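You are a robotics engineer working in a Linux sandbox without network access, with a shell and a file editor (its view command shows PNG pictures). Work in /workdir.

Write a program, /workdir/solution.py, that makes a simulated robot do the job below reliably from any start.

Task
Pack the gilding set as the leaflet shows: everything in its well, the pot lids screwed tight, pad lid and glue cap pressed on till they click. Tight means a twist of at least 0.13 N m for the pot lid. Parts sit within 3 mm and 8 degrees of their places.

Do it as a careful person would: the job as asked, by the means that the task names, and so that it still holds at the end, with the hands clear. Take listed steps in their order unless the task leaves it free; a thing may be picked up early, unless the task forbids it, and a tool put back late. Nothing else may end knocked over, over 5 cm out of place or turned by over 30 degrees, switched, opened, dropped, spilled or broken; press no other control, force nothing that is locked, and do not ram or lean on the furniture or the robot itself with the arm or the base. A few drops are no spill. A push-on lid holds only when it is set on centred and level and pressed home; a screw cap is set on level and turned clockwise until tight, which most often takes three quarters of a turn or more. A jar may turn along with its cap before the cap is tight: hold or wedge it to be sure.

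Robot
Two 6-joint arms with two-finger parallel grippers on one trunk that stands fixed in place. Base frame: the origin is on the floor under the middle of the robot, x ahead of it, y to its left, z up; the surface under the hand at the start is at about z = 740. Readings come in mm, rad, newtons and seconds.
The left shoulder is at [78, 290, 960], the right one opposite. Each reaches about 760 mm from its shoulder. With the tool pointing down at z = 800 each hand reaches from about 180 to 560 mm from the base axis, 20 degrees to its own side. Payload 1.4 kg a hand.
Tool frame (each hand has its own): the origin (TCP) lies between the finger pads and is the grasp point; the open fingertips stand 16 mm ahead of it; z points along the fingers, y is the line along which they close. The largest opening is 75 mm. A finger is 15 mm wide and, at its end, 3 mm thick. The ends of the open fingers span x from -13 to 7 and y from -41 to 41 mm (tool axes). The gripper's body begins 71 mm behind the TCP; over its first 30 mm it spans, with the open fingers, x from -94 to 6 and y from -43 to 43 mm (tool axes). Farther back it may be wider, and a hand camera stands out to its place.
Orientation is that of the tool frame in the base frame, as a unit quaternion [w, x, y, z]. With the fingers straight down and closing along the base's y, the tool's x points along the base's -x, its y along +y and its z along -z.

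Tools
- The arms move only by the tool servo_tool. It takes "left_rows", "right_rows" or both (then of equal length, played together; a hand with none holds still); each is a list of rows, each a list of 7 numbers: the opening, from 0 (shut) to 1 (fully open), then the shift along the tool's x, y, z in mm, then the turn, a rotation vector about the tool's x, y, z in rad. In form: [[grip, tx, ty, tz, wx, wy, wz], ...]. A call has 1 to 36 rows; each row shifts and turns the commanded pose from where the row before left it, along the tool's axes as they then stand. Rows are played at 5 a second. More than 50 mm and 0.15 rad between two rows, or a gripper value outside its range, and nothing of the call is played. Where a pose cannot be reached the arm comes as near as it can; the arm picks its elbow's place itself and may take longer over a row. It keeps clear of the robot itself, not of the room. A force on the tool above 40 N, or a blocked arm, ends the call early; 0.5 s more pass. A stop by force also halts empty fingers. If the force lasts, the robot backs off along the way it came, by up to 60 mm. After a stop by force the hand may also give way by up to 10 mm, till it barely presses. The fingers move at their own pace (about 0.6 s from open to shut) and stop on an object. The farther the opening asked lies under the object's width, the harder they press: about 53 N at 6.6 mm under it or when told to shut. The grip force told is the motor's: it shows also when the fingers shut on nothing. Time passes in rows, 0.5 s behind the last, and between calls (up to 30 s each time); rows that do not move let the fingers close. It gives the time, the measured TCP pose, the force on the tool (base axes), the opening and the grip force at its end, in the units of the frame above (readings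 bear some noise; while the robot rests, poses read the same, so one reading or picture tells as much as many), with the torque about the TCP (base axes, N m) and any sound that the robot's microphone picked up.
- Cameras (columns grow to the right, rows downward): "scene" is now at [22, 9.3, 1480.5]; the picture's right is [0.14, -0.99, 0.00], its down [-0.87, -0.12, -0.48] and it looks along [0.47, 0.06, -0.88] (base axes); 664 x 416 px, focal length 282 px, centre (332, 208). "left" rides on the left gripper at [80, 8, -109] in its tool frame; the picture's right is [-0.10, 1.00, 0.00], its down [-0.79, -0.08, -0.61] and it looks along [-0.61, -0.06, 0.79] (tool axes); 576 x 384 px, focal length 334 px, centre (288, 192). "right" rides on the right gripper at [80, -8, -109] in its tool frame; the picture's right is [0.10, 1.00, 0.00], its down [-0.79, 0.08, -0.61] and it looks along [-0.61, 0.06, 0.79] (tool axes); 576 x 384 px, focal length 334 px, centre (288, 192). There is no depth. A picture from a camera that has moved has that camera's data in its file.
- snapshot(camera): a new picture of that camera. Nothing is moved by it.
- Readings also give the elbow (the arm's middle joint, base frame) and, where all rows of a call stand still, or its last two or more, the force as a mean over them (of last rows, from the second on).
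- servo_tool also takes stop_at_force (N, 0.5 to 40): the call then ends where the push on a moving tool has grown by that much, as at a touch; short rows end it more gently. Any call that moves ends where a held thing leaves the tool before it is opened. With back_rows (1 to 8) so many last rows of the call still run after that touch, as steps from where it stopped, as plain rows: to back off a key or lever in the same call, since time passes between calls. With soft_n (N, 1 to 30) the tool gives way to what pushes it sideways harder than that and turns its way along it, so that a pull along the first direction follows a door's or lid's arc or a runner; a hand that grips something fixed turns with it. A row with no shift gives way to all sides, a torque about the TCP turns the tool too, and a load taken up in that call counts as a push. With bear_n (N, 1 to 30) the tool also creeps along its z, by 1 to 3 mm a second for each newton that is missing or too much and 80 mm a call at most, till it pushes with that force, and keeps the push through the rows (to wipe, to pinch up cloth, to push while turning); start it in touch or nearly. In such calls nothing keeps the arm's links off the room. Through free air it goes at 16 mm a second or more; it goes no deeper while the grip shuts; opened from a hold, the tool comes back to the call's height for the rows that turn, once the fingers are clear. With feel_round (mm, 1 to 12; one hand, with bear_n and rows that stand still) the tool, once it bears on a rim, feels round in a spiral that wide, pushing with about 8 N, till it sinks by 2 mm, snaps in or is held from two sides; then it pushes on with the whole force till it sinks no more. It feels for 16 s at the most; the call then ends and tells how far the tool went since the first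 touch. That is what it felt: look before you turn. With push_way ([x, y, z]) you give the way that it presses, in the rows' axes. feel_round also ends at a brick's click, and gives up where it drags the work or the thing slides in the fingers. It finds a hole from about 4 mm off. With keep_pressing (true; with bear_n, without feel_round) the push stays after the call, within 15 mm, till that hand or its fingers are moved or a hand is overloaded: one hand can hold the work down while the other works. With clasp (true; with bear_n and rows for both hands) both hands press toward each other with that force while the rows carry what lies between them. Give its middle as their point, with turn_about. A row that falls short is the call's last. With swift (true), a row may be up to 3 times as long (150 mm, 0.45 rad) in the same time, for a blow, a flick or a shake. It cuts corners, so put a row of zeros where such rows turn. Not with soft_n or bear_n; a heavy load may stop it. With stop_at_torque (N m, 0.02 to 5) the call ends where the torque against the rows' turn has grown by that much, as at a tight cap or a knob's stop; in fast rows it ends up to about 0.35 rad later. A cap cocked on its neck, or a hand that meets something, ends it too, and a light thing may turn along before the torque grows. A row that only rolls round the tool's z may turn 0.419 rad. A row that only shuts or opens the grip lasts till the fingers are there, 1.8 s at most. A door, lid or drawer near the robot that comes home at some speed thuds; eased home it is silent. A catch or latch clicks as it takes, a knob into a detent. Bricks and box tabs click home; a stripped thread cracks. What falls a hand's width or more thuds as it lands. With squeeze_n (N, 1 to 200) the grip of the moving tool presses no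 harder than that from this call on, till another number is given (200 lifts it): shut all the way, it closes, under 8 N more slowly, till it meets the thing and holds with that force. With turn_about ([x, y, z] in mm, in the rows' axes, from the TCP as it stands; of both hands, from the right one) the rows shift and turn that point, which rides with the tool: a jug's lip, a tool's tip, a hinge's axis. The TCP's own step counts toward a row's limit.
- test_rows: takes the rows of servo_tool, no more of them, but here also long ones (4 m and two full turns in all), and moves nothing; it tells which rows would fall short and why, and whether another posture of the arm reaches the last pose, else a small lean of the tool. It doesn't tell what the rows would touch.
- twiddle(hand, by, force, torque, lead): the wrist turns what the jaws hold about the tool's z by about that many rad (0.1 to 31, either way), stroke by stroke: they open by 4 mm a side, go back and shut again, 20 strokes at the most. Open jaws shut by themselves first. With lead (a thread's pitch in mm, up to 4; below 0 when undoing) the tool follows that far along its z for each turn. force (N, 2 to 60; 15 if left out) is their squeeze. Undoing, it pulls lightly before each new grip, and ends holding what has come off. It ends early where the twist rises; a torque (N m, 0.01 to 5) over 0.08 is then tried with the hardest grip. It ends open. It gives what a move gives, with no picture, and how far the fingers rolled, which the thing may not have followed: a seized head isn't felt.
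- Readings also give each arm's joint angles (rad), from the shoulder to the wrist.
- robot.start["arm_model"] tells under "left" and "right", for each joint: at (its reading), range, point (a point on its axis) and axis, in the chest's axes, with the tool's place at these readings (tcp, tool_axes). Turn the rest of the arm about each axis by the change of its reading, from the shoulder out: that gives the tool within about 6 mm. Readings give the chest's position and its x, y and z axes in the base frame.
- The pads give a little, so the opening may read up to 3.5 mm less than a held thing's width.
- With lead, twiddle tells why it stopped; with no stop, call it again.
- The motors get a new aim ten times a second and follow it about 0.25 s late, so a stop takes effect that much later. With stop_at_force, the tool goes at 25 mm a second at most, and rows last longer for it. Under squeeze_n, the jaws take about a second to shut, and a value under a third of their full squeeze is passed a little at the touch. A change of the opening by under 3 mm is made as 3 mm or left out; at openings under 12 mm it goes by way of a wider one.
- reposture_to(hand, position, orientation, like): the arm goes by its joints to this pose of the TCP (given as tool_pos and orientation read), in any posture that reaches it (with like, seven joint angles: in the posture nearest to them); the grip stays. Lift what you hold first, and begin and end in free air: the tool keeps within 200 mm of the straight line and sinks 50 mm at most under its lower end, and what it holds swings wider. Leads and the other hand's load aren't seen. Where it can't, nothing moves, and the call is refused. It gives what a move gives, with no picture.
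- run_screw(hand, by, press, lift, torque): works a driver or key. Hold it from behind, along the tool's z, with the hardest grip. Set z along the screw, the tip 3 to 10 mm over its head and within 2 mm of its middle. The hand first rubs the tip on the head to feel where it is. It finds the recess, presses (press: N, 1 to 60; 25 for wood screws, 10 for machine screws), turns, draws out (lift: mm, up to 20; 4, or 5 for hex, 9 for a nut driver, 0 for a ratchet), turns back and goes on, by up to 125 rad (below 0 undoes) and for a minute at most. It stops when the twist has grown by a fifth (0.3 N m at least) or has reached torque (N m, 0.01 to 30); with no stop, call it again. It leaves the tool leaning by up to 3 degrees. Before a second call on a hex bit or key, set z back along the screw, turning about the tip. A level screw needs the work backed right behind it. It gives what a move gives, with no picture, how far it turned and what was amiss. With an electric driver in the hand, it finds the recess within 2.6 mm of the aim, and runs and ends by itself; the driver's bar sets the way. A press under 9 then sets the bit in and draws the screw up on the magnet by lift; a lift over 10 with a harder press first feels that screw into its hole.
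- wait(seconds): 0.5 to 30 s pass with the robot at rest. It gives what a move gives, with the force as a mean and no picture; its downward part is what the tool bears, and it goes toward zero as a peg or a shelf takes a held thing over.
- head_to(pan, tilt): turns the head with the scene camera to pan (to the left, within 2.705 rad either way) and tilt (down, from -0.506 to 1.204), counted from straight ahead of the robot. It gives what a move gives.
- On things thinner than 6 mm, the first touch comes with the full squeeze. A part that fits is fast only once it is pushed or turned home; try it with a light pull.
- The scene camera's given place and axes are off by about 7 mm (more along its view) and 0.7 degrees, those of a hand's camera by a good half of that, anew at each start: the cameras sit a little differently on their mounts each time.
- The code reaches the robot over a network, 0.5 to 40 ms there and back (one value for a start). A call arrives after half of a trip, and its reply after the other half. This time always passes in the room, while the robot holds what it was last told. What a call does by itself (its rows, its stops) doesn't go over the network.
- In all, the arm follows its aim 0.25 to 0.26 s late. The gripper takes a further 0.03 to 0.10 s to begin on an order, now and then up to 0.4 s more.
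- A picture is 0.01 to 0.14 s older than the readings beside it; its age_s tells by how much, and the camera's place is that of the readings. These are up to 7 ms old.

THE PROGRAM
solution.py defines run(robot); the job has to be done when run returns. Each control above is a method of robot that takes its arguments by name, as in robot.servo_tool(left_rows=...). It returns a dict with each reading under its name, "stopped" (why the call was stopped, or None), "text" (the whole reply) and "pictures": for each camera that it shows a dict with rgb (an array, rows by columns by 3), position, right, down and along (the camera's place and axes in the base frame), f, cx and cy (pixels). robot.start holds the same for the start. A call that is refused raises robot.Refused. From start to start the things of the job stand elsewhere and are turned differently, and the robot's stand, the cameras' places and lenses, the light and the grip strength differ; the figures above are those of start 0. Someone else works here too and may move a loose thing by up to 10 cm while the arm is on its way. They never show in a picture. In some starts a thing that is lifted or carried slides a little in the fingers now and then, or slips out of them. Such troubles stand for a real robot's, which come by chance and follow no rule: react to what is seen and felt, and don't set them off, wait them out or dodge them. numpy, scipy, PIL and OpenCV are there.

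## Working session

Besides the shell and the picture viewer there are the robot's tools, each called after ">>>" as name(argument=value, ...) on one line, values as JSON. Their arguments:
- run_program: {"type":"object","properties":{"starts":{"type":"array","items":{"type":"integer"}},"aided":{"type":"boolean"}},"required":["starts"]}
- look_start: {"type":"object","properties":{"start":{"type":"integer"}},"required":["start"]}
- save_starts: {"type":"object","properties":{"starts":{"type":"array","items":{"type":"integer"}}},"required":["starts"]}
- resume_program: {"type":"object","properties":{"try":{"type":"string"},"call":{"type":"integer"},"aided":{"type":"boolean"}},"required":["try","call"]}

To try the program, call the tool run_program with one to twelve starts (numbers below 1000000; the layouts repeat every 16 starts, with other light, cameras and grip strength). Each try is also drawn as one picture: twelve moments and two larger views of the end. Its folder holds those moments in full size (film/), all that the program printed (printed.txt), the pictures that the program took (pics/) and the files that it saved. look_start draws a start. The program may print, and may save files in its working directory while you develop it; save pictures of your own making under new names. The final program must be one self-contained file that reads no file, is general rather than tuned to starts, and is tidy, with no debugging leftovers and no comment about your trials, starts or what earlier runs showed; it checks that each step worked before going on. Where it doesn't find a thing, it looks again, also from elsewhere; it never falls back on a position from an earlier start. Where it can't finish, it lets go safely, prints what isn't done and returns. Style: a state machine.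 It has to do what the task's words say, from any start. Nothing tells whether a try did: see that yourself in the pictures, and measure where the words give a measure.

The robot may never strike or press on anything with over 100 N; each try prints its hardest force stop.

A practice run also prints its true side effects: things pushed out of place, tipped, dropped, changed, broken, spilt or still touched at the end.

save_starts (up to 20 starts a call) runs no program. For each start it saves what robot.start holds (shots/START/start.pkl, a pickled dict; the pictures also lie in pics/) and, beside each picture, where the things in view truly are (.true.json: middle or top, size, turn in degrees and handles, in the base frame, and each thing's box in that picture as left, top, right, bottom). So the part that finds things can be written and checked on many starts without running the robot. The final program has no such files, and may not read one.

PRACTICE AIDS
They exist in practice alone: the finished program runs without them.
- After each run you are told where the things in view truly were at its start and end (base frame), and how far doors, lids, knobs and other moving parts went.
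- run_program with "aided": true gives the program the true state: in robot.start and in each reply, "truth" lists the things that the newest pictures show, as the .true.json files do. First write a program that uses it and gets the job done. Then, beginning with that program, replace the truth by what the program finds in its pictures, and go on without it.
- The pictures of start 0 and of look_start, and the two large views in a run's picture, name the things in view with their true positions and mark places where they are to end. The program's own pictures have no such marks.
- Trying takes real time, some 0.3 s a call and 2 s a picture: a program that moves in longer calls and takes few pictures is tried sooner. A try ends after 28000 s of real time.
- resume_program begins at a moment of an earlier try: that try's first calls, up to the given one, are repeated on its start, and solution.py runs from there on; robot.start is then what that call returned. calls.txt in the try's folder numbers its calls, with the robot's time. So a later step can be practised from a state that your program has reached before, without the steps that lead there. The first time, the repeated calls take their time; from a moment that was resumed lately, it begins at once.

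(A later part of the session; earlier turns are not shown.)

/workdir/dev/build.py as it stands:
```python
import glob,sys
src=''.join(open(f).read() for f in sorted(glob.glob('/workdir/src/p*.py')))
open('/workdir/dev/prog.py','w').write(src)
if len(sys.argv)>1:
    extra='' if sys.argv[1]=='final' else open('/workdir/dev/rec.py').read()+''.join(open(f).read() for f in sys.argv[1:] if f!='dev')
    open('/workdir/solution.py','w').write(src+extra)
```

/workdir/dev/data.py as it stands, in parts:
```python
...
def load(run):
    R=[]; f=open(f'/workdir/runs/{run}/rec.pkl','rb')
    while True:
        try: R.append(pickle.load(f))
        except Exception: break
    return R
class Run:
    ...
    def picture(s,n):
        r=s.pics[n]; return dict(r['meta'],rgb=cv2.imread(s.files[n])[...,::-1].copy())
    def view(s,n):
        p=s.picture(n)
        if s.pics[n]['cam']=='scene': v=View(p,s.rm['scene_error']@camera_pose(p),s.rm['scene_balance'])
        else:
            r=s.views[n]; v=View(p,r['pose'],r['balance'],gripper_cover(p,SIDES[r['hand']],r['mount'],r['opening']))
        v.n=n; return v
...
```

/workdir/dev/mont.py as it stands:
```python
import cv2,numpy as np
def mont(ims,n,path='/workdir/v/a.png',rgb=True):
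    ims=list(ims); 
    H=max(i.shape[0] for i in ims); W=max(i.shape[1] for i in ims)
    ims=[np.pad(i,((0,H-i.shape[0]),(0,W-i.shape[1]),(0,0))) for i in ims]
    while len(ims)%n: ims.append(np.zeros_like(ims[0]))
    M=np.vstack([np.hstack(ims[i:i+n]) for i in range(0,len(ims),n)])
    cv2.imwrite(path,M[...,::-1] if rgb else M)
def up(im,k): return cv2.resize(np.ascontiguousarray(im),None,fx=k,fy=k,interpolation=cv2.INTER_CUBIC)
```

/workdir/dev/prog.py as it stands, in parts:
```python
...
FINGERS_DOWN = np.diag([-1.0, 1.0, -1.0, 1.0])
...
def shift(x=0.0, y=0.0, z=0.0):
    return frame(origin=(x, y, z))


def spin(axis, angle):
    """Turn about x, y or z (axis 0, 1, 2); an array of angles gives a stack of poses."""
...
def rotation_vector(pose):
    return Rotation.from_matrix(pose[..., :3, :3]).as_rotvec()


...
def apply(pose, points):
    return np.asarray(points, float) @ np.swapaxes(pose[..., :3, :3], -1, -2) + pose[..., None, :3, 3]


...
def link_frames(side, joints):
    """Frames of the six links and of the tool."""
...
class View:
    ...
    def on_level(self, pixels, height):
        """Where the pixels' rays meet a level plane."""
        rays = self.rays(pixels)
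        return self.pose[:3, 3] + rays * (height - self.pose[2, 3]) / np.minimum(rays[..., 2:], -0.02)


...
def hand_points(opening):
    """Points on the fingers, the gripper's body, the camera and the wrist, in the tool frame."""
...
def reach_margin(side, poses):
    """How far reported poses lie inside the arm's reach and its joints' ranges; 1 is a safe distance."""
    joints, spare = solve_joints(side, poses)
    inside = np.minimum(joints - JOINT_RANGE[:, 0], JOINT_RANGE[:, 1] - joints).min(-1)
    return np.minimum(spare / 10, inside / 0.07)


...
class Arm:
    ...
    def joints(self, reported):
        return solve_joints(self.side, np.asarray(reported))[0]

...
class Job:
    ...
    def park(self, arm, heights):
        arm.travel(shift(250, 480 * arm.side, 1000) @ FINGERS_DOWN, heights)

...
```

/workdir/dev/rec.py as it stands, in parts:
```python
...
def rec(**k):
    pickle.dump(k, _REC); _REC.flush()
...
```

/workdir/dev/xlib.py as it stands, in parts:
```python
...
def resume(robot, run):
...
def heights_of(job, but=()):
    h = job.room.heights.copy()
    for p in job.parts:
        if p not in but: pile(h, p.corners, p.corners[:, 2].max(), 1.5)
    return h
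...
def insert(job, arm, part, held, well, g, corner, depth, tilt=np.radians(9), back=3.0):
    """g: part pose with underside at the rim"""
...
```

View /workdir/start0/pics/000_scene.png

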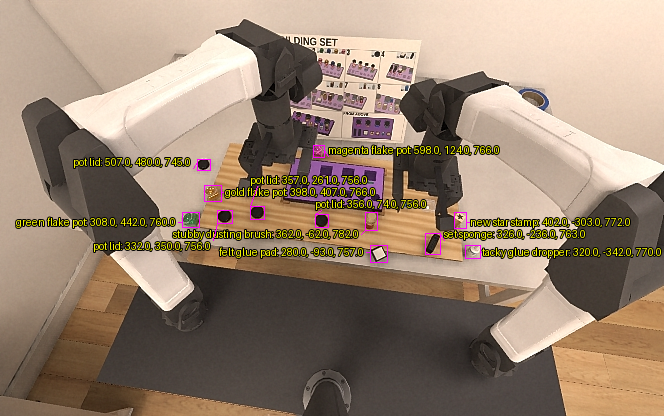

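```bash
cd /workdir && head -c 2700 layouts.txt; echo ...; cat runs/016_start0/log.txt | head -12 | cut -c1-400; sed -n 1,12p runs/016_start0/calls.txt | cut -c1-200; cat dev/ov.py
```

```text
START 0 ['time_s', 'things']
   blue flake pot [422.0, 301.0, 766.0] [36.0, 36.0, 30.0] -143.0 0 [751.0, 781.0] 
   felt glue pad [280.0, -93.0, 757.0] [35.0, 35.0, 19.0] -145.0 19 [740.0, 774.0] 
   glue pad lid [447.0, -230.0, 757.0] [35.0, 35.0, 12.0] -90.0 0 [751.0, 763.0] 
   gold flake pot [398.0, 407.0, 766.0] [36.0, 36.0, 30.0] 132.0 0 [751.0, 781.0] 
   green flake pot [308.0, 442.0, 760.0] [36.0, 36.0, 30.0] 102.0 20 [740.0, 780.0] 
   magenta flake pot [598.0, 124.0, 766.0] [36.0, 36.0, 30.0] -96.0 0 [751.0, 781.0] 
   new heart stamp [474.0, -274.0, 772.0] [24.0, 24.0, 42.0] -1.0 0 [751.0, 793.0] 
   new star stamp [402.0, -303.0, 772.0] [24.0, 24.0, 42.0] 57.0 0 [751.0, 793.0] 
   pot lid [332.0, 350.0, 756.0] [38.0, 37.0, 11.0] -90.0 0 [751.0, 762.0] 
   pot lid [356.0, 74.0, 756.0] [38.0, 37.0, 11.0] 113.0 0 [751.0, 762.0] 
   pot lid [357.0, 261.0, 756.0] [38.0, 37.0, 11.0] -108.0 0 [751.0, 762.0] 
   pot lid [507.0, 480.0, 745.0] [38.0, 37.0, 11.0] -99.0 0 [740.0, 751.0] 
   set sponge [326.0, -236.0, 763.0] [17.0, 51.0, 25.0] 66.0 0 [751.0, 776.0] 
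   set sponge [547.0, -198.0, 763.0] [17.0, 51.0, 25.0] -128.0 0 [751.0, 776.0] 
   stubby dusting brush [362.0, -62.0, 782.0] [30.0, 30.0, 63.0] -108.0 0 [751.0, 814.0] 
   tacky glue dropper [320.0, -342.0, 770.0] [24.0, 24.0, 60.0] -133.0 0 [740.0, 800.0] 
START 1 ['time_s', 'things']
   blue flake pot [464.0, 336.0, 766.0] [36.0, 36.0, 30.0] 80.0 0 [751.0, 781.0] 
   dropper cap [618.0, -67.0, 748.0] [16.0, 16.0, 22.0] 4.0 90 [740.0, 756.0] 
   felt glue pad [488.0, -411.0, 749.0] [35.0, 35.0, 19.0] -69.0 0 [740.0, 759.0] 
   gilding set project board [447.0, 0.0, 748.0] [740.0, 310.0, 17.0] -90.0 0 [740.0, 757.0] 
   gold flake pot [400.0, 312.0, 766.0] [36.0, 36.0, 30.0] -46.0 0 [751.0, 781.0] 
   green flake pot [376.0, 233.0, 766.0] [36.0, 36.0, 30.0] 38.0 0 [751.0, 781.0] 
   new heart stamp [515.0, -347.0, 772.0] [24.0, 24.0, 42.0] 77.0 0 [751.0, 793.0] 
   new star stamp [412.0, -279.0, 772.0] [24.0, 24.0, 42.0] -48.0 0 [751.0, 793.0] 
   pot lid [287.0, 106.0, 755.0] [38.0, 37.0, 11.0] -66.0 32 [736.0, 773.0] 
   pot lid [332.0, 300.0, 756.0] [38.0, 37.0, 11.0] -90.0 0 [751.0, 762.0] 
   pot lid [365.0, 110.0, 756.0] [38.0, 37.0, 11.0] -123.0 0 [751.0, 762.0] 
   pot lid [552.0, 358.0, 756.0] [38.0, 37.0, 11.0] 117.0 0 [751.0, 762.0] 
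   set sponge [332.0, -163.0, 763.0] [17.0, 51.0, 25.0] -32.0 0 [751.0, 776.0] 
   set sponge [347.0, -265.0, 763.0] [17.0, 51.0, 25.0] -90.0 0 [751.0, 776.0] 
   stubby dusting brush [632.0, -402.0, 754.0] [30.0, 30.0, 63.0] 56.0 88 [736.0, 773.0] 
   tacky glue dropper [643.0, -278.0, 752.0] [24.0, 24.0, 60.0] 92.0 90 [738.0, 766.0] 
START 2 ['ti...
  [5 247.3] servo_tool {} STOP: None | right hand out of reach, approached as far as the arm can: row 22 (row 22: the arm would meet the robot's body; short by 20.0 mm and 0.122 rad)
   tray 6 False 1.02 50 drift [0. 0. 0. 0. 0. 0.] sd [0.56 0.59 1.25 0.27 0.3  0.15]
identify pad 6 0.7 true-est [1.46 0.51 1.14] true [280.0, -93.0, 757.0] yaw -146.0 tilt 19 est tilt 16.8 yaw -143.8
choose pad (np.float64(2.3), np.float64(-38.0), np.float64(270.0))
   tray 8 True 0.95 485 drift [-0.87  0.15 -0.57  0.01  0.1   0.17] sd [0.23 0.33 0.44 0.05 0.07 0.05]
   fit pad 8 0.8 106 moved [ 0.23  0.53  1.04  2.02 -1.93 -1.78] true-est [ 1.23 -0.03  0.1 ] true [280.0, -93.0, 757.0] yaw -146.0 tilt 19 est tilt 18.5 yaw -145.7
   err [-10.66 -13.98 -15.47  -1.57   1.2    0.18]
   tray 10 True 0.97 120 drift [ 0.88 -0.11 -0.68  0.11  0.11 -0.02] sd [0.5  1.53 1.13 0.16 0.29 0.1 ]
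   fit pad 10 0.59 96 moved [-0.17  0.14 -0.53  0.02  0.7   1.92] true-est [ 1.4  -0.17  0.63] true [280.0, -93.0, 757.0] yaw -146.0 tilt 19 est tilt 17.8 yaw -143.9
   err [ 7.93 -4.96 -5.03 -0.41 -0.08 -0.46]
   fit pad 12 0.6 101 moved [ 0.21 -0.46  0.4   0.32 -0.63 -0.55] true-est [1.2  0.3  0.23] true [280.0, -93.0, 757.0] yaw -146.0 tilt 19 est tilt 18.4 yaw -144.4
   before grip [ 7.08 -5.81 -4.27 -0.02 -0.57 -0.96]
1 3.0 s servo_tool
2 5.9 s servo_tool
3 5.9 s snapshot
4 6.0 s snapshot
5 9.2 s servo_tool
6 10.6 s servo_tool
7 11.3 s servo_tool
8 11.3 s snapshot
9 12.2 s servo_tool
10 12.9 s servo_tool
11 12.9 s snapshot
12 13.8 s servo_tool
from data import *
from mont import *
NAMES={'pot lid':'lid','set sponge':'sponge','felt glue pad':'pad','glue pad lid':'pad lid','new star stamp':'star','new heart stamp':'heart','stubby dusting brush':'brush','tacky glue dropper':'dropper','dropper cap':'cap',**{f'{c} flake pot':f'{c} pot' for c in('magenta','gold','blue','green')}}
def overlay(v,kind,pose,px=288,show=True,half=None):
    c=v.project(place_of(pose,(0,0,kind.size[2]/2))); d=norm(v.pose[:3,3]-pose[:3,3])
    r=int((half or (norm(kind.size)*.55))*v.focal/d); k=px/(2*r)
    M=np.array([[-k,0,px/2+k*c[0]],[0,-k,px/2+k*c[1]]]); im=cv2.warpAffine(np.clip(v.rgb,0,255).astype(np.uint8),M,(px,px),flags=cv2.INTER_CUBIC)
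    if show:
        o=kind.outline(v,pose)
        if len(o.points):
          t,n,w,seen=match_edges(v,pose,o,1.5); P=v.project(apply(pose,o.points))
          for p,q,ww,s in zip(P,t,w,seen):
            a=M@[*p,1]; cv2.circle(im,(int(a[0]*4),int(a[1]*4)),4,(90,90,255) if not s else (0,255,0) if ww>.5 and norm(p-q)<1 else (255,0,0),-1,cv2.LINE_AA,2)
    return im
def truth_poses(t,kind):
    c=t.get('world',t['centre']); y=t.get('wyaw',np.radians(t['yaw']))
    if t['tilt']<3: return [upright(*c,y+k*np.pi/2)@shift(z=-kind.size[2]/2) for k in range(4 if kind.symmetry<4 else 1)]
    P=[]
    for a in np.arange(0,6.28,.2618 if t['tilt']>60 else np.pi/2):
        if t['tilt']>60: P.append(upright(*c,a)@spin(1,np.radians(t['tilt']))@shift(z=-kind.size[2]/2))
        else: P.append(upright(*c,a)@spin(1,np.radians(t['tilt']))@spin(2,y-a)@shift(z=-kind.size[2]/2))
    return P
class Crop(View):
    def __init__(s,o):
        s.rgb=o['rgb'].astype(np.float32); s.pose=o['pose']; s.focal=o['f']; s.centre=o['centre']; s.open=o['open'].astype(np.float32)
        s.maps=colour_maps(s.rgb,o['level'])
```

```bash
cd /workdir/dev && python build.py && cat > /tmp/a.py <<'E'
import sys; sys.path.insert(0,'/workdir/dev')
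from data import *
R=load('016_start0')
for r in [r for r in R if r['kind']=='move'][:3]:
    print(r['n'],r['hand'],r['c0'],r['c1'],r['r1'])
    if r['hand']=='right':
        for i,q in enumerate(r['path']):
            if i>=17:
              L=link_frames(-1,q); print(i+1,q,'wrist',L[3][:3,3],L[4][:3,3],'tcp',L[-1][:3,3],'z',L[-1][:3,2],'x',L[-1][:3,0])
        break
E
python /tmp/a.py
```

```text
4 left [0.37 0.54 1.89 0.01 1.8  0.28] [-0.65  0.02  1.72  1.38  1.56 -0.65] [-0.65  0.02  1.71  1.39  1.56 -0.65]
5 right [-0.72  0.09  1.66  1.38  1.55 -0.7 ] [ 1.29  0.14  2.63  0.2   2.03 -1.86] [ 0.96  0.11  2.48  0.41  1.95 -1.67]
18 [ 0.72  0.12  2.35  0.53  1.89 -1.53] wrist [ 248.9  -135.26 1065.78] [ 256.   -129.07  992.49] tcp [ 330.64 -189.32  849.58] z [ 0.3  -0.16 -0.94] x [ 0.56 -0.77  0.31]
19 [ 0.8   0.13  2.39  0.49  1.91 -1.58] wrist [ 230.6  -124.78 1057.74] [ 237.51 -117.68  984.51] tcp [ 320.75 -171.65  843.86] z [ 0.33 -0.14 -0.93] x [ 0.65 -0.68  0.33]
20 [ 0.88  0.13  2.43  0.44  1.93 -1.63] wrist [ 211.61 -116.39 1049.96] [ 218.23 -108.36  976.79] tcp [ 309.42 -154.97  838.46] z [ 0.36 -0.12 -0.93] x [ 0.72 -0.59  0.36]
21 [ 0.96  0.13  2.47  0.39  1.95 -1.67] wrist [ 192.18 -110.13 1042.44] [ 198.4  -101.19  969.34] tcp [ 296.77 -139.43  833.37] z [ 0.38 -0.1  -0.92] x [ 0.78 -0.49  0.38]
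22 [ 1.04  0.13  2.51  0.34  1.97 -1.72] wrist [ 172.56 -106.04 1035.2 ] [178.28 -96.19 962.18] tcp [ 282.91 -125.15  828.62] z [ 0.41 -0.07 -0.91] x [ 0.83 -0.38  0.4 ]
23 [ 1.13  0.13  2.55  0.3   1.99 -1.77] wrist [ 153.01 -104.1  1028.26] [158.1  -93.37 955.32] tcp [ 268.01 -112.23  824.21] z [ 0.43 -0.04 -0.9 ] x [ 0.86 -0.27  0.43]
24 [ 1.21  0.13  2.59  0.25  2.01 -1.82] wrist [ 133.76 -104.29 1021.63] [138.12 -92.72 948.77] tcp [ 252.2  -100.79  820.14] z [ 0.45 -0.01 -0.89] x [ 0.88 -0.15  0.45]
25 [ 1.29  0.14  2.63  0.2   2.03 -1.86] wrist [ 115.06 -106.54 1015.32] [118.59 -94.17 942.55] tcp [235.67 -90.88 816.43] z [ 0.47  0.03 -0.88] x [ 0.88 -0.03  0.47]
```

```bash
cd /workdir && cat > dev/x_e7.py <<'E'
def run(robot):
    robot, job = resume(robot, "009_start0")
    job.park(job.arms["left"], heights_of(job))
    arm = job.arms["right"]; rng = np.random.default_rng(0); n = 0
    q0 = arm.joints(arm.command)
    while n < 260:
        P = shift(rng.uniform(150, 400), rng.uniform(-450, 200), rng.uniform(750, 950)) @ spin(2, rng.uniform(-3.14, 3.14)) @ spin(1, rng.uniform(-.7, .6)) @ spin(0, rng.uniform(-.3, .3)) @ FINGERS_DOWN
        if reach_margin(-1, P) < 1: continue
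        q1 = arm.joints(P); L = link_frames(-1, q1)
        if min(norm(L[4][:2, 3]), norm(L[4][:2, 3] - [60, -300])) > 260: continue
        n += 1
        Q = q0 + (q1 - q0) * (np.linspace(0, 1, 37) ** .6)[:, None]; path = link_frames(-1, Q)[-1]; path[0] = arm.command
        steps = inv(path[:-1]) @ path[1:]
        rows = np.column_stack([np.full(len(steps), 1.0), steps[:, :3, 3], rotation_vector(steps)]).round(6).tolist()
        r = robot._r.test_rows(right_rows=rows)
        rec(kind="test", Q=Q, reply={k: v for k, v in r.items() if k != "pictures"})
E
python dev/build.py dev/xlib.py dev/x_e7.py; tail -3 runs/009_start0/calls.txt
```

```text
93 154.7 s servo_tool
94 156.7 s servo_tool
95 156.7 s snapshot
```

>>> resume_program(try="009_start0", call=94)

```text
start 0: the program ran to its end; ended at 162 s after 264 calls; force stops 0; side effects: none; picture: runs/017_start0/film.png
truly, at the start (base frame, mm): magenta flake pot middle [598.0, 124.0, 766.0], turned -96.0 degrees; gold flake pot middle [398.0, 407.0, 766.0], turned 132.0 degrees; blue flake pot middle [422.0, 301.0, 766.0], turned -143.0 degrees; green flake pot middle [308.0, 442.0, 760.0], turned 102.0 degrees; set sponge middle [547.0, -198.0, 763.0], turned -128.0 degrees; set sponge middle [326.0, -236.0, 763.0], turned 66.0 degrees; felt glue pad middle [280.0, -93.0, 757.0], turned -145.0 degrees; new star stamp middle [402.0, -303.0, 772.0], turned 57.0 degrees; new heart stamp middle [474.0, -274.0, 772.0], turned -1.0 degrees; tacky glue dropper middle [320.0, -342.0, 770.0], turned -133.0 degrees; stubby dusting brush middle [362.0, -62.0, 782.0], turned -108.0 degrees; pot lid middle [332.0, 350.0, 756.0], turned -90.0 degrees; pot lid middle [356.0, 74.0, 756.0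], turned 113.0 degrees; pot lid middle [357.0, 261.0, 756.0], turned -108.0 degrees; pot lid middle [507.0, 480.0, 745.0], turned -99.0 degrees; glue pad lid middle [447.0, -230.0, 757.0], turned -90.0 degrees
truly, at the end (base frame, mm): magenta flake pot middle [598.0, 124.0, 766.0], turned -96.0 degrees; gold flake pot middle [398.0, 407.0, 766.0], turned 132.0 degrees; blue flake pot middle [422.0, 301.0, 766.0], turned -143.0 degrees; green flake pot middle [308.0, 442.0, 760.0], turned 102.0 degrees; set sponge middle [547.0, -198.0, 763.0], turned -128.0 degrees; set sponge middle [326.0, -236.0, 763.0], turned 66.0 degrees; felt glue pad middle [280.0, -93.0, 757.0], turned -145.0 degrees; new star stamp middle [402.0, -303.0, 772.0], turned 57.0 degrees; new heart stamp middle [474.0, -274.0, 772.0], turned -1.0 degrees; tacky glue dropper middle [320.0, -342.0, 770.0], turned -133.0 degrees; stubby dusting brush middle [362.0, -62.0, 782.0], turned -108.0 degrees; pot lid middle [332.0, 350.0, 756.0], turned -90.0 degrees; pot lid middle [356.0, 74.0, 756.0], turned 113.0 degrees; pot lid middle [357.0, 261.0, 756.0], turned -108.0 degrees; pot lid middle [507.0, 480.0, 745.0], turned -99.0 degrees; glue pad lid middle [447.0, -230.0, 757.0], turned -90.0 degrees
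```

```bash
cd /workdir/dev && cat > /tmp/a.py <<'E'
import sys,re; sys.path.insert(0,'/workdir/dev')
from data import *
R=[r for r in load('017_start0') if r['kind']=='test']
print(len(R)); 
k=0
for r in R:
    if 'body' in r['reply']['text'] or k<1:
        k+=1
        if k<4: print(r['reply'].keys(), r['reply']['text'][:900]); print()
from collections import Counter
print(Counter(re.sub(r'[\d.]+','#',m) for r in R for m in re.findall(r'row \d+: ([^;)]*)',r['reply']['text'])))
E
python /tmp/a.py
```

```text
260
dict_keys(['stopped', 'text', 'every row is in reach']) every row is in reach

dict_keys(['stopped', 'text', 'right hand would fall short']) right hand would fall short: row 32, 33, 34, 35, 36 (row 32: the arm would meet the robot's body; short by 5.0 mm and 0.017 rad; no clear posture reaches the last pose from here; it does with the tool turned by [-0.244, 0.07, -0.035] rad about the base axes)

dict_keys(['stopped', 'text', 'right hand would fall short']) right hand would fall short: row 36 (row 36: the arm would meet the robot's body; short by 12.0 mm and 0.052 rad; no clear posture reaches the last pose from here)

Counter({"the arm would meet the robot's body": 103})
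```

```bash
cd /workdir/dev && cat > /tmp/a.py <<'E'
import sys,re; sys.path.insert(0,'/workdir/dev')
from data import *
R=[r for r in load('017_start0') if r['kind']=='test']
B=[];OK=[]
for r in R:
    m=re.search(r'\(row (\d+): the arm would meet',r['reply']['text'])
    if m:
        i=int(m[1]); B.append((r['Q'][i-1]+r['Q'][i])/2); OK+=list(r['Q'][:i-1])
    else: OK+=list(r['Q'])
B=np.array(B);OK=np.array(OK); pickle.dump((B,OK),open('body.pkl','wb'))
o=np.argsort(B[:,0])
for q in B[o][::2]:
    L=link_frames(-1,q); print(q,'w',L[4][:3,3].round(),'r0',round(norm(L[4][:2,3])),'rs',round(norm(L[4][:2,3]-[60,-300])),'tcp',L[-1][:3,3].round(), 'x',L[-1][:3,0])
E
python /tmp/a.py
```

```text
[-1.28 -0.7   2.43  1.26  1.34  0.63] w [  92. -408. 1111.] r0 418 rs 113 tcp [ 150. -380.  951.] x [0.32 0.95 0.  ]
[-1.16  0.32  2.25  0.86  1.43  0.65] w [ 166. -544.  967.] r0 569 rs 266 tcp [ 180. -452.  822.] x [0.25 0.92 0.31]
[-0.95 -0.62  2.66  0.76  1.6   0.88] w [ 140. -411. 1047.] r0 434 rs 137 tcp [ 181. -418.  880.] x [ 0.28  0.93 -0.23]
[-0.91  0.25  2.29  0.87  1.53  1.33] w [ 217. -501.  977.] r0 546 rs 255 tcp [ 223. -427.  821.] x [0.63 0.77 0.1 ]
[-0.76 -0.23  2.48  0.87  1.84  0.85] w [ 198. -431. 1036.] r0 474 rs 190 tcp [ 171. -422.  866.] x [ 0.02  0.98 -0.21]
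[-0.65  0.2   2.45  0.7   1.27 -1.55] w [ 240. -437.  960.] r0 499 rs 226 tcp [ 216. -411.  792.] x [-0.64 -0.71 -0.28]
[-0.6   0.3   2.41  0.72  1.36  1.43] w [ 253. -432.  942.] r0 500 rs 233 tcp [ 255. -339.  797.] x [0.48 0.84 0.24]
[-0.42 -0.06  2.44  0.89  1.31  0.16] w [ 250. -384. 1015.] r0 458 rs 208 tcp [ 213. -314.  863.] x [-0.83  0.53  0.16]
[-0.4  -0.22  2.53  0.86  1.51 -0.83] w [ 226. -371. 1023.] r0 434 rs 180 tcp [ 185. -377.  856.] x [-0.91 -0.41 -0.03]
[-0.25  0.09  2.63  0.26  1.31 -0.7 ] w [ 265. -352.  951.] r0 440 rs 211 tcp [ 262. -335.  780.] x [-0.86 -0.43 -0.29]
[-0.12  0.33  2.58  0.44  1.76 -0.71] w [ 263. -324.  913.] r0 418 rs 205 tcp [ 191. -375.  765.] x [-0.79 -0.55  0.28]
[-0.04 -0.64  2.4   1.31  1.27 -1.15] w [ 179. -305. 1112.] r0 354 rs 120 tcp [ 176. -294.  941.] x [-0.42 -0.86 -0.3 ]
[0.13 0.15 2.77 0.22 1.51 1.53] w [ 232. -278.  922.] r0 362 rs 174 tcp [ 225. -223.  759.] x [-0.17  0.98  0.06]
[ 0.19 -0.41  2.39  1.38  1.45 -1.85] w [ 204. -272. 1086.] r0 341 rs 147 tcp [ 183. -299.  918.] x [ 0.42 -0.89 -0.17]
[ 0.23  0.26  2.69 -0.25  1.51  0.51] w [ 279. -248.  919.] r0 373 rs 225 tcp [ 306. -209.  754.] x [-0.89  0.29 -0.34]
[ 0.25 -0.33  2.77  0.59  1.64 -1.52] w [ 202. -263.  988.] r0 332 rs 147 tcp [ 230. -314.  825.] x [ 0.19 -0.98  0.07]
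[ 0.46  0.51  2.5   0.47  1.99 -0.52] w [ 252. -204.  886.] r0 325 rs 215 tcp [ 216. -320.  764.] x [-0.47 -0.74  0.48]
[0.5  0.16 2.64 0.2  1.22 1.67] w [ 246. -199.  938.] r0 316 rs 211 tcp [ 220. -101.  798.] x [-0.4   0.85  0.35]
[ 0.52 -0.47  2.36  1.43  1.73 -1.76] w [ 181. -231. 1102.] r0 293 rs 139 tcp [ 197. -300.  945.] x [ 0.67 -0.74  0.12]
[ 0.56  0.26  2.52  0.5   1.77 -0.39] w [ 246. -184.  933.] r0 307 rs 219 tcp [ 217. -259.  781.] x [-0.57 -0.8   0.21]
[ 0.57 -0.39  2.53  0.77  1.67 -0.22] w [ 207. -205. 1050.] r0 292 rs 175 tcp [ 217. -229.  880.] x [-0.69 -0.7  -0.21]
[ 0.6   0.31  2.56  0.49  1.89 -0.69] w [ 232. -183.  920.] r0 296 rs 208 tcp [ 223. -284.  781.] x [-0.25 -0.9   0.36]
[ 0.64 -0.05  2.36  0.9   1.33 -1.  ] w [ 238. -167. 1029.] r0 291 rs 223 tcp [ 208. -186.  861.] x [ 0.05 -0.99 -0.16]
[ 0.68 -0.    2.68  0.35  1.88  0.25] w [ 208. -181.  958.] r0 276 rs 190 tcp [ 214. -227.  792.] x [-0.89 -0.41 -0.18]
[ 0.68  0.43  2.31  0.77  1.73 -0.03] w [ 257. -139.  929.] r0 292 rs 255 tcp [ 198. -222.  791.] x [-0.71 -0.61  0.36]
[0.7  0.19 2.46 0.49 1.56 1.51] w [ 241. -147.  957.] r0 282 rs 237 tcp [ 208. -113.  792.] x [-0.69  0.72  0.02]
[ 0.76 -0.13  2.52  0.61  1.52 -0.41] w [ 210. -157. 1012.] r0 262 rs 208 tcp [ 205. -174.  840.] x [-0.38 -0.91 -0.16]
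[ 0.82  0.03  2.33  0.8   1.33 -1.24] w [ 224. -124. 1018.] r0 256 rs 241 tcp [ 212. -137.  847.] x [ 0.44 -0.87 -0.22]
[ 0.86 -0.36  2.64  0.44  1.52 -0.57] w [ 178. -162. 1025.] r0 240 rs 182 tcp [ 211. -146.  856.] x [-0.08 -0.93 -0.37]
[ 0.87  0.59  2.19  0.77  1.69 -0.63] w [240. -85. 905.] r0 255 rs 280 tcp [ 214. -189.  770.] x [-0.01 -0.92  0.38]
[ 0.89  0.34  2.19  0.88  1.82 -1.06] w [235. -84. 972.] r0 249 rs 278 tcp [ 257. -181.  832.] x [ 0.39 -0.85  0.34]
[ 0.91  0.43  2.05  0.82  1.35 -0.87] w [254. -50. 970.] r0 259 rs 317 tcp [217. -92. 807.] x [ 0.18 -0.98 -0.06]
[0.93 0.46 2.13 0.18 1.74 0.52] w [266. -24. 951.] r0 267 rs 344 tcp [287.  -8. 781.] x [-0.86 -0.33 -0.39]
[ 0.95 -0.25  2.66  0.6   1.93  0.94] w [ 161. -160. 1001.] r0 227 rs 172 tcp [ 180. -178.  831.] x [-0.93 -0.   -0.36]
[0.97 0.21 2.43 0.25 1.88 1.16] w [210. -81. 961.] r0 225 rs 265 tcp [235. -66. 792.] x [-0.9   0.23 -0.37]
[1.   0.75 1.55 1.09 1.35 1.5 ] w [278.  40. 963.] r0 281 rs 404 tcp [189.  48. 815.] x [-0.83  0.51  0.23]
[ 1.03  0.37  2.08  0.38  1.39 -0.02] w [236.  -8. 987.] r0 236 rs 341 tcp [217.  15. 818.] x [-0.47 -0.82 -0.32]
[ 1.08  0.04  2.34  0.33  1.38 -0.74] w [ 190.  -59. 1021.] r0 199 rs 274 tcp [208. -21. 854.] x [ 0.29 -0.86 -0.43]
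[1.11 0.49 1.95 0.54 2.04 1.25] w [220.  24. 972.] r0 221 rs 361 tcp [259.  19. 804.] x [-0.87  0.16 -0.47]
[ 1.12  0.7   1.61  1.16  1.81 -0.65] w [230.  50. 972.] r0 235 rs 389 tcp [252. -54. 836.] x [ 0.22 -0.89  0.39]
[ 1.13  0.72  1.94  0.88  1.99 -0.35] w [203.  -0. 900.] r0 203 rs 332 tcp [ 235. -121.  782.] x [-0.06 -0.87  0.5 ]
[ 1.13  0.73  1.51  1.1   1.57 -0.42] w [235.  71. 980.] r0 246 rs 411 tcp [220.  -1. 824.] x [-0.02 -0.98  0.17]
[ 1.16  0.5   2.03  0.72  2.06 -0.89] w [191.  -0. 952.] r0 191 rs 327 tcp [273. -82. 826.] x [ 0.4  -0.81  0.43]
[ 1.18  0.7   1.69  0.82  1.76 -0.51] w [210.  67. 952.] r0 221 rs 397 tcp [241.   3. 795.] x [ 0.12 -0.98  0.14]
[ 1.22  0.15  2.24  1.02  1.95 -0.48] w [ 147.  -65. 1011.] r0 161 rs 250 tcp [ 196. -166.  880.] x [ 0.12 -0.91  0.4 ]
[1.23 0.48 1.96 0.54 2.06 1.63] w [178.  38. 974.] r0 182 rs 358 tcp [225.  53. 809.] x [-0.79  0.42 -0.45]
[ 1.25  0.68  1.53  1.19  1.66 -0.91] w [184.  79. 996.] r0 201 rs 399 tcp [210.  -1. 846.] x [ 0.57 -0.79  0.23]
[ 1.29  0.13  2.32  1.06  1.8  -0.92] w [ 123.  -77. 1002.] r0 146 rs 231 tcp [ 170. -174.  868.] x [ 0.61 -0.69  0.38]
[ 1.31  1.29  0.87  1.2   2.12 -0.78] w [189. 177. 874.] r0 259 rs 494 tcp [283.  91. 759.] x [ 0.42 -0.74  0.52]
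[ 1.34  0.44  1.79  0.4   1.77 -0.12] w [ 150.   89. 1033.] r0 174 rs 400 tcp [197. 122. 870.] x [-0.09 -0.88 -0.47]
[1.38 0.92 1.17 1.23 2.13 1.49] w [147. 151. 979.] r0 211 rs 459 tcp [191. 109. 817.] x [-0.86 -0.01 -0.5 ]
[ 1.5   0.53  1.71  0.7   1.82 -1.93] w [  87.   97. 1011.] r0 130 rs 398 tcp [171. 137. 866.] x [0.92 0.23 0.3 ]
```

```bash
cd /workdir/dev && cat > /tmp/a.py <<'E'
import sys,re; sys.path.insert(0,'/workdir/dev')
from data import *
B,OK=pickle.load(open('body.pkl','rb'))
H=hand_points(75)
def minx(Q):
    T=link_frames(-1,Q)[-1]; W=apply(T,H); i=W[...,0].argmin(1); return W[np.arange(len(W)),i],i
w,i=minx(B)
o=np.argsort(w[:,1])
for k in o[::2]: print(w[k].round(),H[i[k]].round(), B[k,2].round(2))
w,i=minx(OK); print(np.percentile(w[:,0],[0,1,5]))
E
python /tmp/a.py
```

```text
[  85. -556.  886.] [-100.  -70.  -95.] 2.25
[ 122. -520.  898.] [ 108.   28. -140.] 2.45
[  89. -499.  897.] [-100.  -70.  -57.] 2.25
[  70. -468.  976.] [-100.  -70.  -95.] 2.66
[ 118. -440.  930.] [ 10. -70. -57.] 2.26
[ 152. -413.  844.] [-100.  -70.  -57.] 2.41
[  75. -404.  953.] [108.  28. -98.] 2.53
[ 127. -387.  885.] [ 108.   28. -140.] 2.63
[  79. -373.  951.] [ 108.  -28. -140.] 2.64
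[ 153. -359.  888.] [-100.  -70.  -95.] 2.67
[  36. -334.  934.] [ 108.   28. -140.] 2.79
[ 108. -306.  967.] [108. -28. -98.] 2.44
[ 135. -305.  895.] [108.  28. -98.] 2.52
[  90. -290.  990.] [ 108.   28. -140.] 2.53
[ 113. -274.  970.] [ 108.   28. -140.] 2.51
[  93. -246. 1003.] [-100.   70.  -57.] 2.39
[ 119. -235.  917.] [108.  28. -98.] 2.31
[ 154. -232.  854.] [ 10. -70. -95.] 2.77
[ 132. -226.  866.] [108.  28. -98.] 2.52
[  69. -223.  898.] [ 108.   28. -140.] 2.68
[ 150. -220.  871.] [ 10.  70. -57.] 2.51
[ 115. -212.  959.] [-100.   70.  -95.] 2.73
[ 105. -195.  905.] [-100.   70.  -95.] 2.63
[ 107. -190.  960.] [108.  28. -98.] 2.2
[ 154. -171.  835.] [ 10.  70. -57.] 2.19
[ 145. -168.  870.] [-100.   70.  -57.] 2.55
[ 130. -156.  916.] [-100.   70.  -57.] 2.36
[ 151. -131.  868.] [-100.   70.  -95.] 2.38
[  47. -119.  956.] [ 108.  -28. -140.] 2.53
[  43. -109.  927.] [-100.   70.  -95.] 2.32
[145. -94. 939.] [ 108.  -28. -140.] 2.78
[117. -92. 931.] [-100.   70.  -57.] 2.33
[151. -88. 894.] [-100.   70.  -95.] 2.19
[123. -76. 900.] [-100.   70.  -57.] 2.37
[153. -67. 872.] [-100.   70.  -95.] 2.02
[ 92. -56. 911.] [-100.   70.  -95.] 2.24
[ 86. -53. 860.] [108. -28. -98.] 2.2
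[138. -11. 851.] [-100.   70.  -95.] 2.03
[ 70.  -5. 896.] [ 108.  -28. -140.] 2.25
[155.   2. 888.] [ 10.  70. -57.] 1.51
[109.   5. 971.] [-100.   70.  -95.] 2.34
[ 95.  18. 877.] [ 108.  -28. -140.] 1.95
[ 39.  45. 959.] [-100.  -70.  -95.] 2.34
[134.  61. 957.] [-100.   70.  -57.] 2.1
[136.  70. 891.] [-100.   70.  -95.] 1.25
[ 61.  75. 877.] [ 108.  -28. -140.] 1.96
[118.  88. 939.] [108. -28. -98.] 1.55
[132. 104. 870.] [ -78.   25. -180.] 1.61
[ 35. 124. 885.] [ 108.  -28. -140.] 1.35
[143. 154. 771.] [-100.   70.  -95.] 0.87
[ 34. 164. 934.] [-100.  -70.  -95.] 1.71
[153. 173. 903.] [-100.   70.  -95.] 1.89
[-6.49 55.76 92.83]
```

```bash
cd /workdir/dev && cat > /tmp/a.py <<'E'
import sys,re; sys.path.insert(0,'/workdir/dev')
from data import *
B,OK=pickle.load(open('body.pkl','rb'))
TB=link_frames(-1,B)[-1]; TO=link_frames(-1,OK)[-1]; TO=TO[(TO[:,0,3]<330)]
def f(p,T):
    p=p.reshape(-1,4); return (apply(T,p[:,:3])[...,0]-p[:,3]).min(1)
rng=np.random.default_rng(0)
for K in(1,2,3):
  best=None
  for t in range(25):
    p0=np.column_stack([rng.normal(0,40,K),rng.normal(0,20,K),rng.uniform(-170,0,K),rng.uniform(150,200,K)]).ravel()
    s=least_squares(lambda p:np.append(f(p,TB),np.minimum(f(p,TO),0)),p0,loss='cauchy',f_scale=5)
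    if best is None or s.cost<best.cost: best=s
  print(K,best.cost,best.x.reshape(-1,4),np.percentile(f(best.x,TB),[0,10,25,50,75,90,100]),np.percentile(f(best.x,TO),[0,1]))
r=f(best.x,TB)
for k in np.argsort(-r)[:22]:
    L=link_frames(-1,B[k]); print(r[k].round(),B[k],L[4][:3,3].round(),L[-1][:3,3].round(),L[-1][:3,0])
E
python /tmp/a.py
```

```text
1 5829.016118545492 [[  1.53   8.97  -5.48 163.16]] [ -5.66  16.72  28.68  44.97  69.14 101.06 141.1 ] [-19.05   6.73]
2 5497.193266608278 [[ 12.     5.88  -9.76 156.81]
 [-23.04 176.19 -14.09  20.  ]] [ -5.47  11.67  22.25  37.85  64.55  98.42 138.69] [-33.39   3.13]
3 5211.701514597886 [[-31.15 -67.67  61.05  98.5 ]
 [ 76.26  13.24 -13.44 105.7 ]
 [-22.87 163.89 -15.97  31.21]] [ -5.23   4.96  18.46  38.48  59.04  96.86 166.8 ] [-32.69   2.13]
167.0 [ 0.93  0.29  2.38  0.4   1.68 -1.84] [218. -86. 948.] [ 281. -104.  789.] [ 0.92 -0.37  0.13]
163.0 [ 1.3   0.92  1.61  0.56  2.14 -1.32] [175. 107. 881.] [295.  68. 763.] [ 0.71 -0.49  0.51]
136.0 [ 1.01  0.54  2.02  0.75  1.75 -1.52] [234. -24. 940.] [280. -88. 787.] [ 0.82 -0.54  0.19]
130.0 [ 0.23  0.26  2.69 -0.25  1.51  0.51] [ 279. -248.  919.] [ 306. -209.  754.] [-0.89  0.29 -0.34]
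125.0 [0.78 0.09 2.49 0.16 2.03 0.87] [ 239. -121.  980.] [ 297. -124.  818.] [-0.81  0.16 -0.56]
119.0 [ 1.23  0.6   1.72  0.87  1.55 -1.57] [190.  64. 982.] [226.  44. 815.] [ 0.94 -0.33 -0.02]
110.0 [ 1.32  1.12  1.12  1.07  2.07 -0.97] [179. 160. 896.] [276.  86. 774.] [ 0.58 -0.65  0.49]
107.0 [ 1.31  1.29  0.87  1.2   2.12 -0.78] [189. 177. 874.] [283.  91. 759.] [ 0.42 -0.74  0.52]
106.0 [0.93 0.46 2.13 0.18 1.74 0.52] [266. -24. 951.] [287.  -8. 781.] [-0.86 -0.33 -0.39]
106.0 [0.69 0.13 2.53 0.17 1.97 0.33] [ 247. -145.  961.] [ 286. -180.  797.] [-0.86 -0.32 -0.4 ]
98.0 [ 0.9   0.34  2.39  0.36  1.75 -1.29] [224. -93. 936.] [ 277. -140.  779.] [ 0.57 -0.81  0.15]
91.0 [ 1.16  0.5   2.03  0.72  2.06 -0.89] [191.  -0. 952.] [273. -82. 826.] [ 0.4  -0.81  0.43]
85.0 [ 1.21  0.92  1.25  1.41  1.89 -0.95] [214. 106. 966.] [264.  -4. 844.] [ 0.57 -0.67  0.47]
84.0 [ 0.42  0.17  2.78 -0.05  1.23  1.61] [ 232. -223.  919.] [ 226. -120.  782.] [-0.42  0.84  0.33]
83.0 [1.11 0.49 1.95 0.54 2.04 1.25] [220.  24. 972.] [259.  19. 804.] [-0.87  0.16 -0.47]
83.0 [-0.61 -0.41  2.58  0.55  1.62  0.18] [ 209. -405. 1046.] [ 231. -420.  876.] [-0.63  0.66 -0.4 ]
82.0 [-0.25  0.09  2.63  0.26  1.31 -0.7 ] [ 265. -352.  951.] [ 262. -335.  780.] [-0.86 -0.43 -0.29]
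76.0 [ 0.49  0.11  2.55  0.49  1.25 -1.73] [ 250. -199.  960.] [ 250. -186.  788.] [ 0.58 -0.75 -0.31]
76.0 [-0.6   0.3   2.41  0.72  1.36  1.43] [ 253. -432.  942.] [ 255. -339.  797.] [0.48 0.84 0.24]
70.0 [0.5  0.16 2.64 0.2  1.22 1.67] [ 246. -199.  938.] [ 220. -101.  798.] [-0.4   0.85  0.35]
66.0 [ 0.89  0.34  2.19  0.88  1.82 -1.06] [235. -84. 972.] [ 257. -181.  832.] [ 0.39 -0.85  0.34]
66.0 [0.13 0.15 2.77 0.22 1.51 1.53] [ 232. -278.  922.] [ 225. -223.  759.] [-0.17  0.98  0.06]
```

```bash
cd /workdir/dev && cat > /tmp/a.py <<'E'
import sys,re; sys.path.insert(0,'/workdir/dev')
from data import *
r=Run('009_start0'); n=max(k for k in r.pics if r.pics[k]['cam']=='scene'); v=r.view(n)
cv2.imwrite('/workdir/v/a.png',cv2.resize(r.picture(n)['rgb'][...,::-1],None,fx=1.8,fy=1.8))
B,OK=pickle.load(open('body.pkl','rb'))
TB=link_frames(-1,B)[-1]; TO=link_frames(-1,OK)[-1]; TO=TO[(TO[:,0,3]<330)]
def sd(W,p):
    d=np.stack([W[...,0]-p[0],abs(W[...,1])-p[1],W[...,2]-p[2]],-1); return norm(np.maximum(d,0),axis=-1)+np.minimum(d.max(-1),0)
for name,H in (('all',hand_points(75)),):
  def f(p,T): return sd(apply(T,H),p).min(1)-p[3]
  s=least_squares(lambda p:np.append(f(p,TB),np.minimum(f(p,TO),0)),[130,450,890,20],loss='cauchy',f_scale=5)
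  print(s.x,s.cost,np.percentile(f(s.x,TB),[0,10,25,50,75,90,100]),np.percentile(f(s.x,TO),[0,1]))
E
python /tmp/a.py
```

```text
[ 432.96  706.91 1128.14 -275.93] 1817.7608641953357 [-28.48  -7.59  -2.7    2.77   6.38  25.96  72.15] [-18.12   5.51]
```

View /workdir/v/a.png

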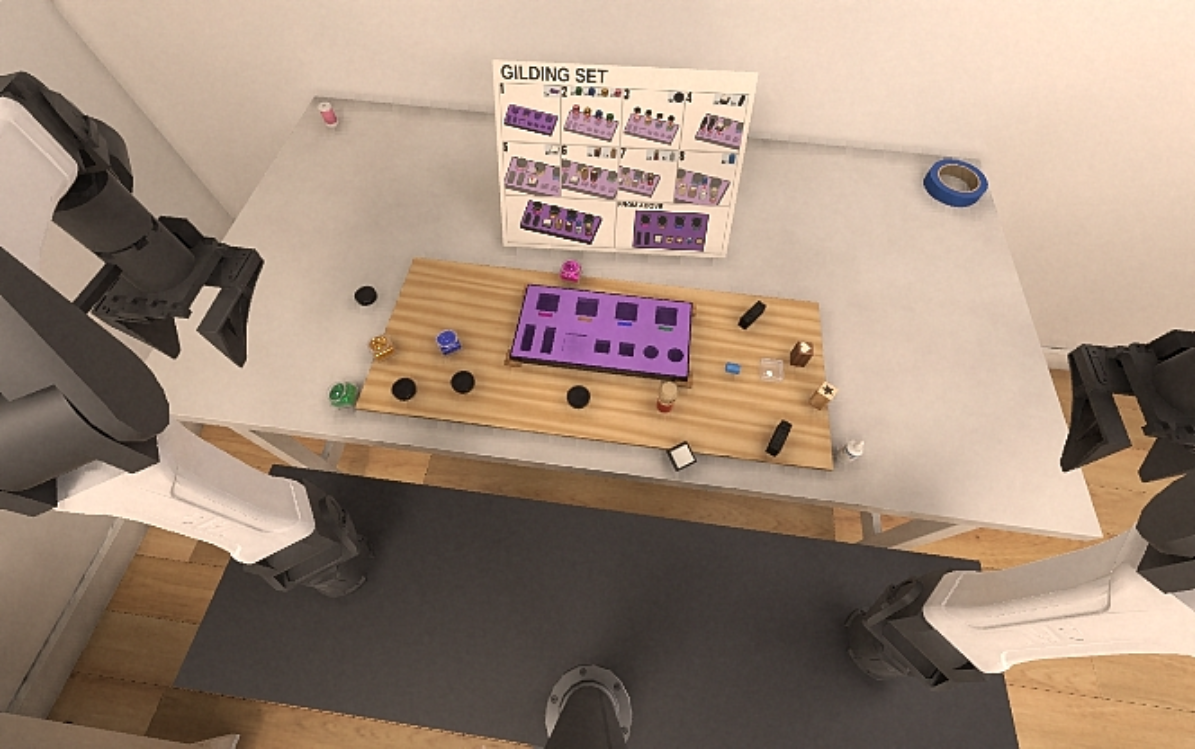

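```bash
cd /workdir/dev && cat > /tmp/a.py <<'E'
import sys,re; sys.path.insert(0,'/workdir/dev')
from data import *
r=Run('009_start0'); n=max(k for k in r.pics if r.pics[k]['cam']=='scene'); v=r.view(n)
for z in (860,893): print(v.on_level(np.array([[272,465],[978,563],[588,712],[175,686]])/1.8,z))
B,OK=pickle.load(open('body.pkl','rb'))
TB=link_frames(-1,B)[-1]; TO=link_frames(-1,OK)[-1]; TO=TO[(TO[:,0,3]<330)]
def sd(W,p):
    d=np.stack([W[...,0]-p[0],abs(W[...,1])-p[1],W[...,2]-p[2]],-1); return norm(np.maximum(d,0),axis=-1)+np.minimum(d.max(-1),0)
H=hand_points(75)
for x0,z0 in ((150,893),(160,893),(170,893),(170,910),(160,870)):
    def f(T): return sd(apply(T,H),[x0,480,z0]).min(1)
    print(x0,z0,np.percentile(f(TB),[0,10,25,50,75,90,95,100]),np.percentile(f(TO),[0,1,5]))
x0,z0=160,893
r=f(TB)
for k in np.argsort(-r)[:12]:
    L=link_frames(-1,B[k]); print(r[k].round(),B[k],L[4][:3,3].round(),L[-1][:3,3].round(),L[-1][:3,0])
E
python /tmp/a.py
```

```text
[[ 167.72  445.18  860.  ]
 [ 167.9  -419.82  860.  ]
 [ -37.25   10.98  860.  ]
 [ -72.63  440.38  860.  ]]
[[ 159.79  422.37  893.  ]
 [ 159.97 -396.83  893.  ]
 [ -34.33   11.16  893.  ]
 [ -67.83  417.83  893.  ]]
150 893 [-54.27 -29.34 -15.86  -3.93   3.85  16.13  31.04  76.72] [-47.03 -17.59   1.23]
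160 893 [-54.27 -31.55 -22.39 -10.09  -4.71  12.42  30.31  67.35] [-49.33 -22.    -3.99]
170 893 [-54.27 -36.19 -27.22 -18.41 -13.12   8.47  22.22  58.05] [-49.33 -26.28  -9.45]
170 910 [-71.27 -47.09 -35.49 -21.84 -15.5   -2.42  12.38  51.93] [-65.99 -35.16 -16.66]
160 870 [-45.48 -19.06 -11.75  -6.29  -0.49  23.22  43.78  78.22] [-39.08  -9.83   6.63]
67.0 [-0.02 -0.58  2.42  0.95  1.52 -0.13] [ 213. -303. 1104.] [ 228. -300.  933.] [-0.93 -0.11 -0.35]
44.0 [ 0.52 -0.47  2.36  1.43  1.73 -1.76] [ 181. -231. 1102.] [ 197. -300.  945.] [ 0.67 -0.74  0.12]
35.0 [ 0.15 -0.13  2.51  0.67  1.65 -0.05] [ 263. -270. 1012.] [ 238. -288.  843.] [-0.98 -0.2  -0.09]
32.0 [-0.04 -0.64  2.4   1.31  1.27 -1.15] [ 179. -305. 1112.] [ 176. -294.  941.] [-0.42 -0.86 -0.3 ]
31.0 [ 0.58 -0.73  2.59  0.76  1.63 -0.27] [ 171. -227. 1082.] [ 222. -220.  917.] [-0.56 -0.68 -0.47]
31.0 [-1.28 -0.7   2.43  1.26  1.34  0.63] [  92. -408. 1111.] [ 150. -380.  951.] [0.32 0.95 0.  ]
21.0 [-0.61 -0.41  2.58  0.55  1.62  0.18] [ 209. -405. 1046.] [ 231. -420.  876.] [-0.63  0.66 -0.4 ]
17.0 [-0.08 -0.82  2.52  1.23  1.87  0.8 ] [ 153. -307. 1097.] [ 158. -326.  926.] [-0.58  0.74 -0.35]
16.0 [-0.33 -0.15  2.64  0.6   1.5  -0.25] [ 230. -358.  989.] [ 198. -347.  820.] [-0.99  0.08 -0.07]
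15.0 [ 0.19 -0.41  2.39  1.38  1.45 -1.85] [ 204. -272. 1086.] [ 183. -299.  918.] [ 0.42 -0.89 -0.17]
13.0 [ 0.57 -0.39  2.53  0.77  1.67 -0.22] [ 207. -205. 1050.] [ 217. -229.  880.] [-0.69 -0.7  -0.21]
11.0 [-0.42 -0.06  2.44  0.89  1.31  0.16] [ 250. -384. 1015.] [ 213. -314.  863.] [-0.83  0.53  0.16]
```

```bash
cd /workdir/dev && cat > /tmp/a.py <<'E'
import sys,re; sys.path.insert(0,'/workdir/dev')
from data import *
B,OK=pickle.load(open('body.pkl','rb'))
H=np.array([(x,y,z) for x in(-96,8) for y in(-60,60) for z in(-57,-95)]+[(108,y,z) for y in (-28,28) for z in(-98,-140)]+[(0,y,16) for y in (-40,40)]+[(-44,0,-166)],float)
def feats(Q):
    L=link_frames(-1,Q); W=apply(L[-1],H)
    plate=np.maximum(W[...,0]-160,W[...,2]-893).min(1)
    a=L[1][:,None,:3,3]; b=L[2][:,None,:3,3]; t=np.clip(((W-a)*(b-a)).sum(-1)/264**2,0,1)
    up=norm(W-a-t[...,None]*(b-a),axis=-1).min(1)
    post=np.hypot(W[...,0],W[...,1]).min(1)
    return plate,up,post
p,u,o=feats(B); P,U,O=feats(OK)
for k in np.argsort(-p)[:24]: print(p[k].round(),u[k].round(),o[k].round())
for pm,um in ((5,90),(10,100),(15,110),(15,120)):
    print(pm,um,'missed',((p>pm)&(u>um)&(o>90)).sum(),'OK lost',((P<pm)|(U<um)|(O<90)).mean())
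E
python /tmp/a.py
```

```text
69.0 27.0 301.0
45.0 52.0 251.0
41.0 18.0 233.0
35.0 41.0 296.0
34.0 49.0 256.0
32.0 22.0 245.0
32.0 45.0 285.0
28.0 31.0 324.0
19.0 44.0 208.0
17.0 65.0 266.0
16.0 13.0 327.0
14.0 147.0 157.0
14.0 30.0 296.0
13.0 149.0 205.0
11.0 55.0 270.0
10.0 70.0 264.0
8.0 188.0 118.0
8.0 79.0 364.0
8.0 83.0 230.0
8.0 219.0 150.0
8.0 69.0 182.0
7.0 135.0 325.0
7.0 319.0 190.0
7.0 150.0 154.0
5 90 missed 12 OK lost 0.1659032510334041
10 100 missed 2 OK lost 0.23796223885599374
15 110 missed 0 OK lost 0.3245447436040666
15 120 missed 0 OK lost 0.39291699251480283
```

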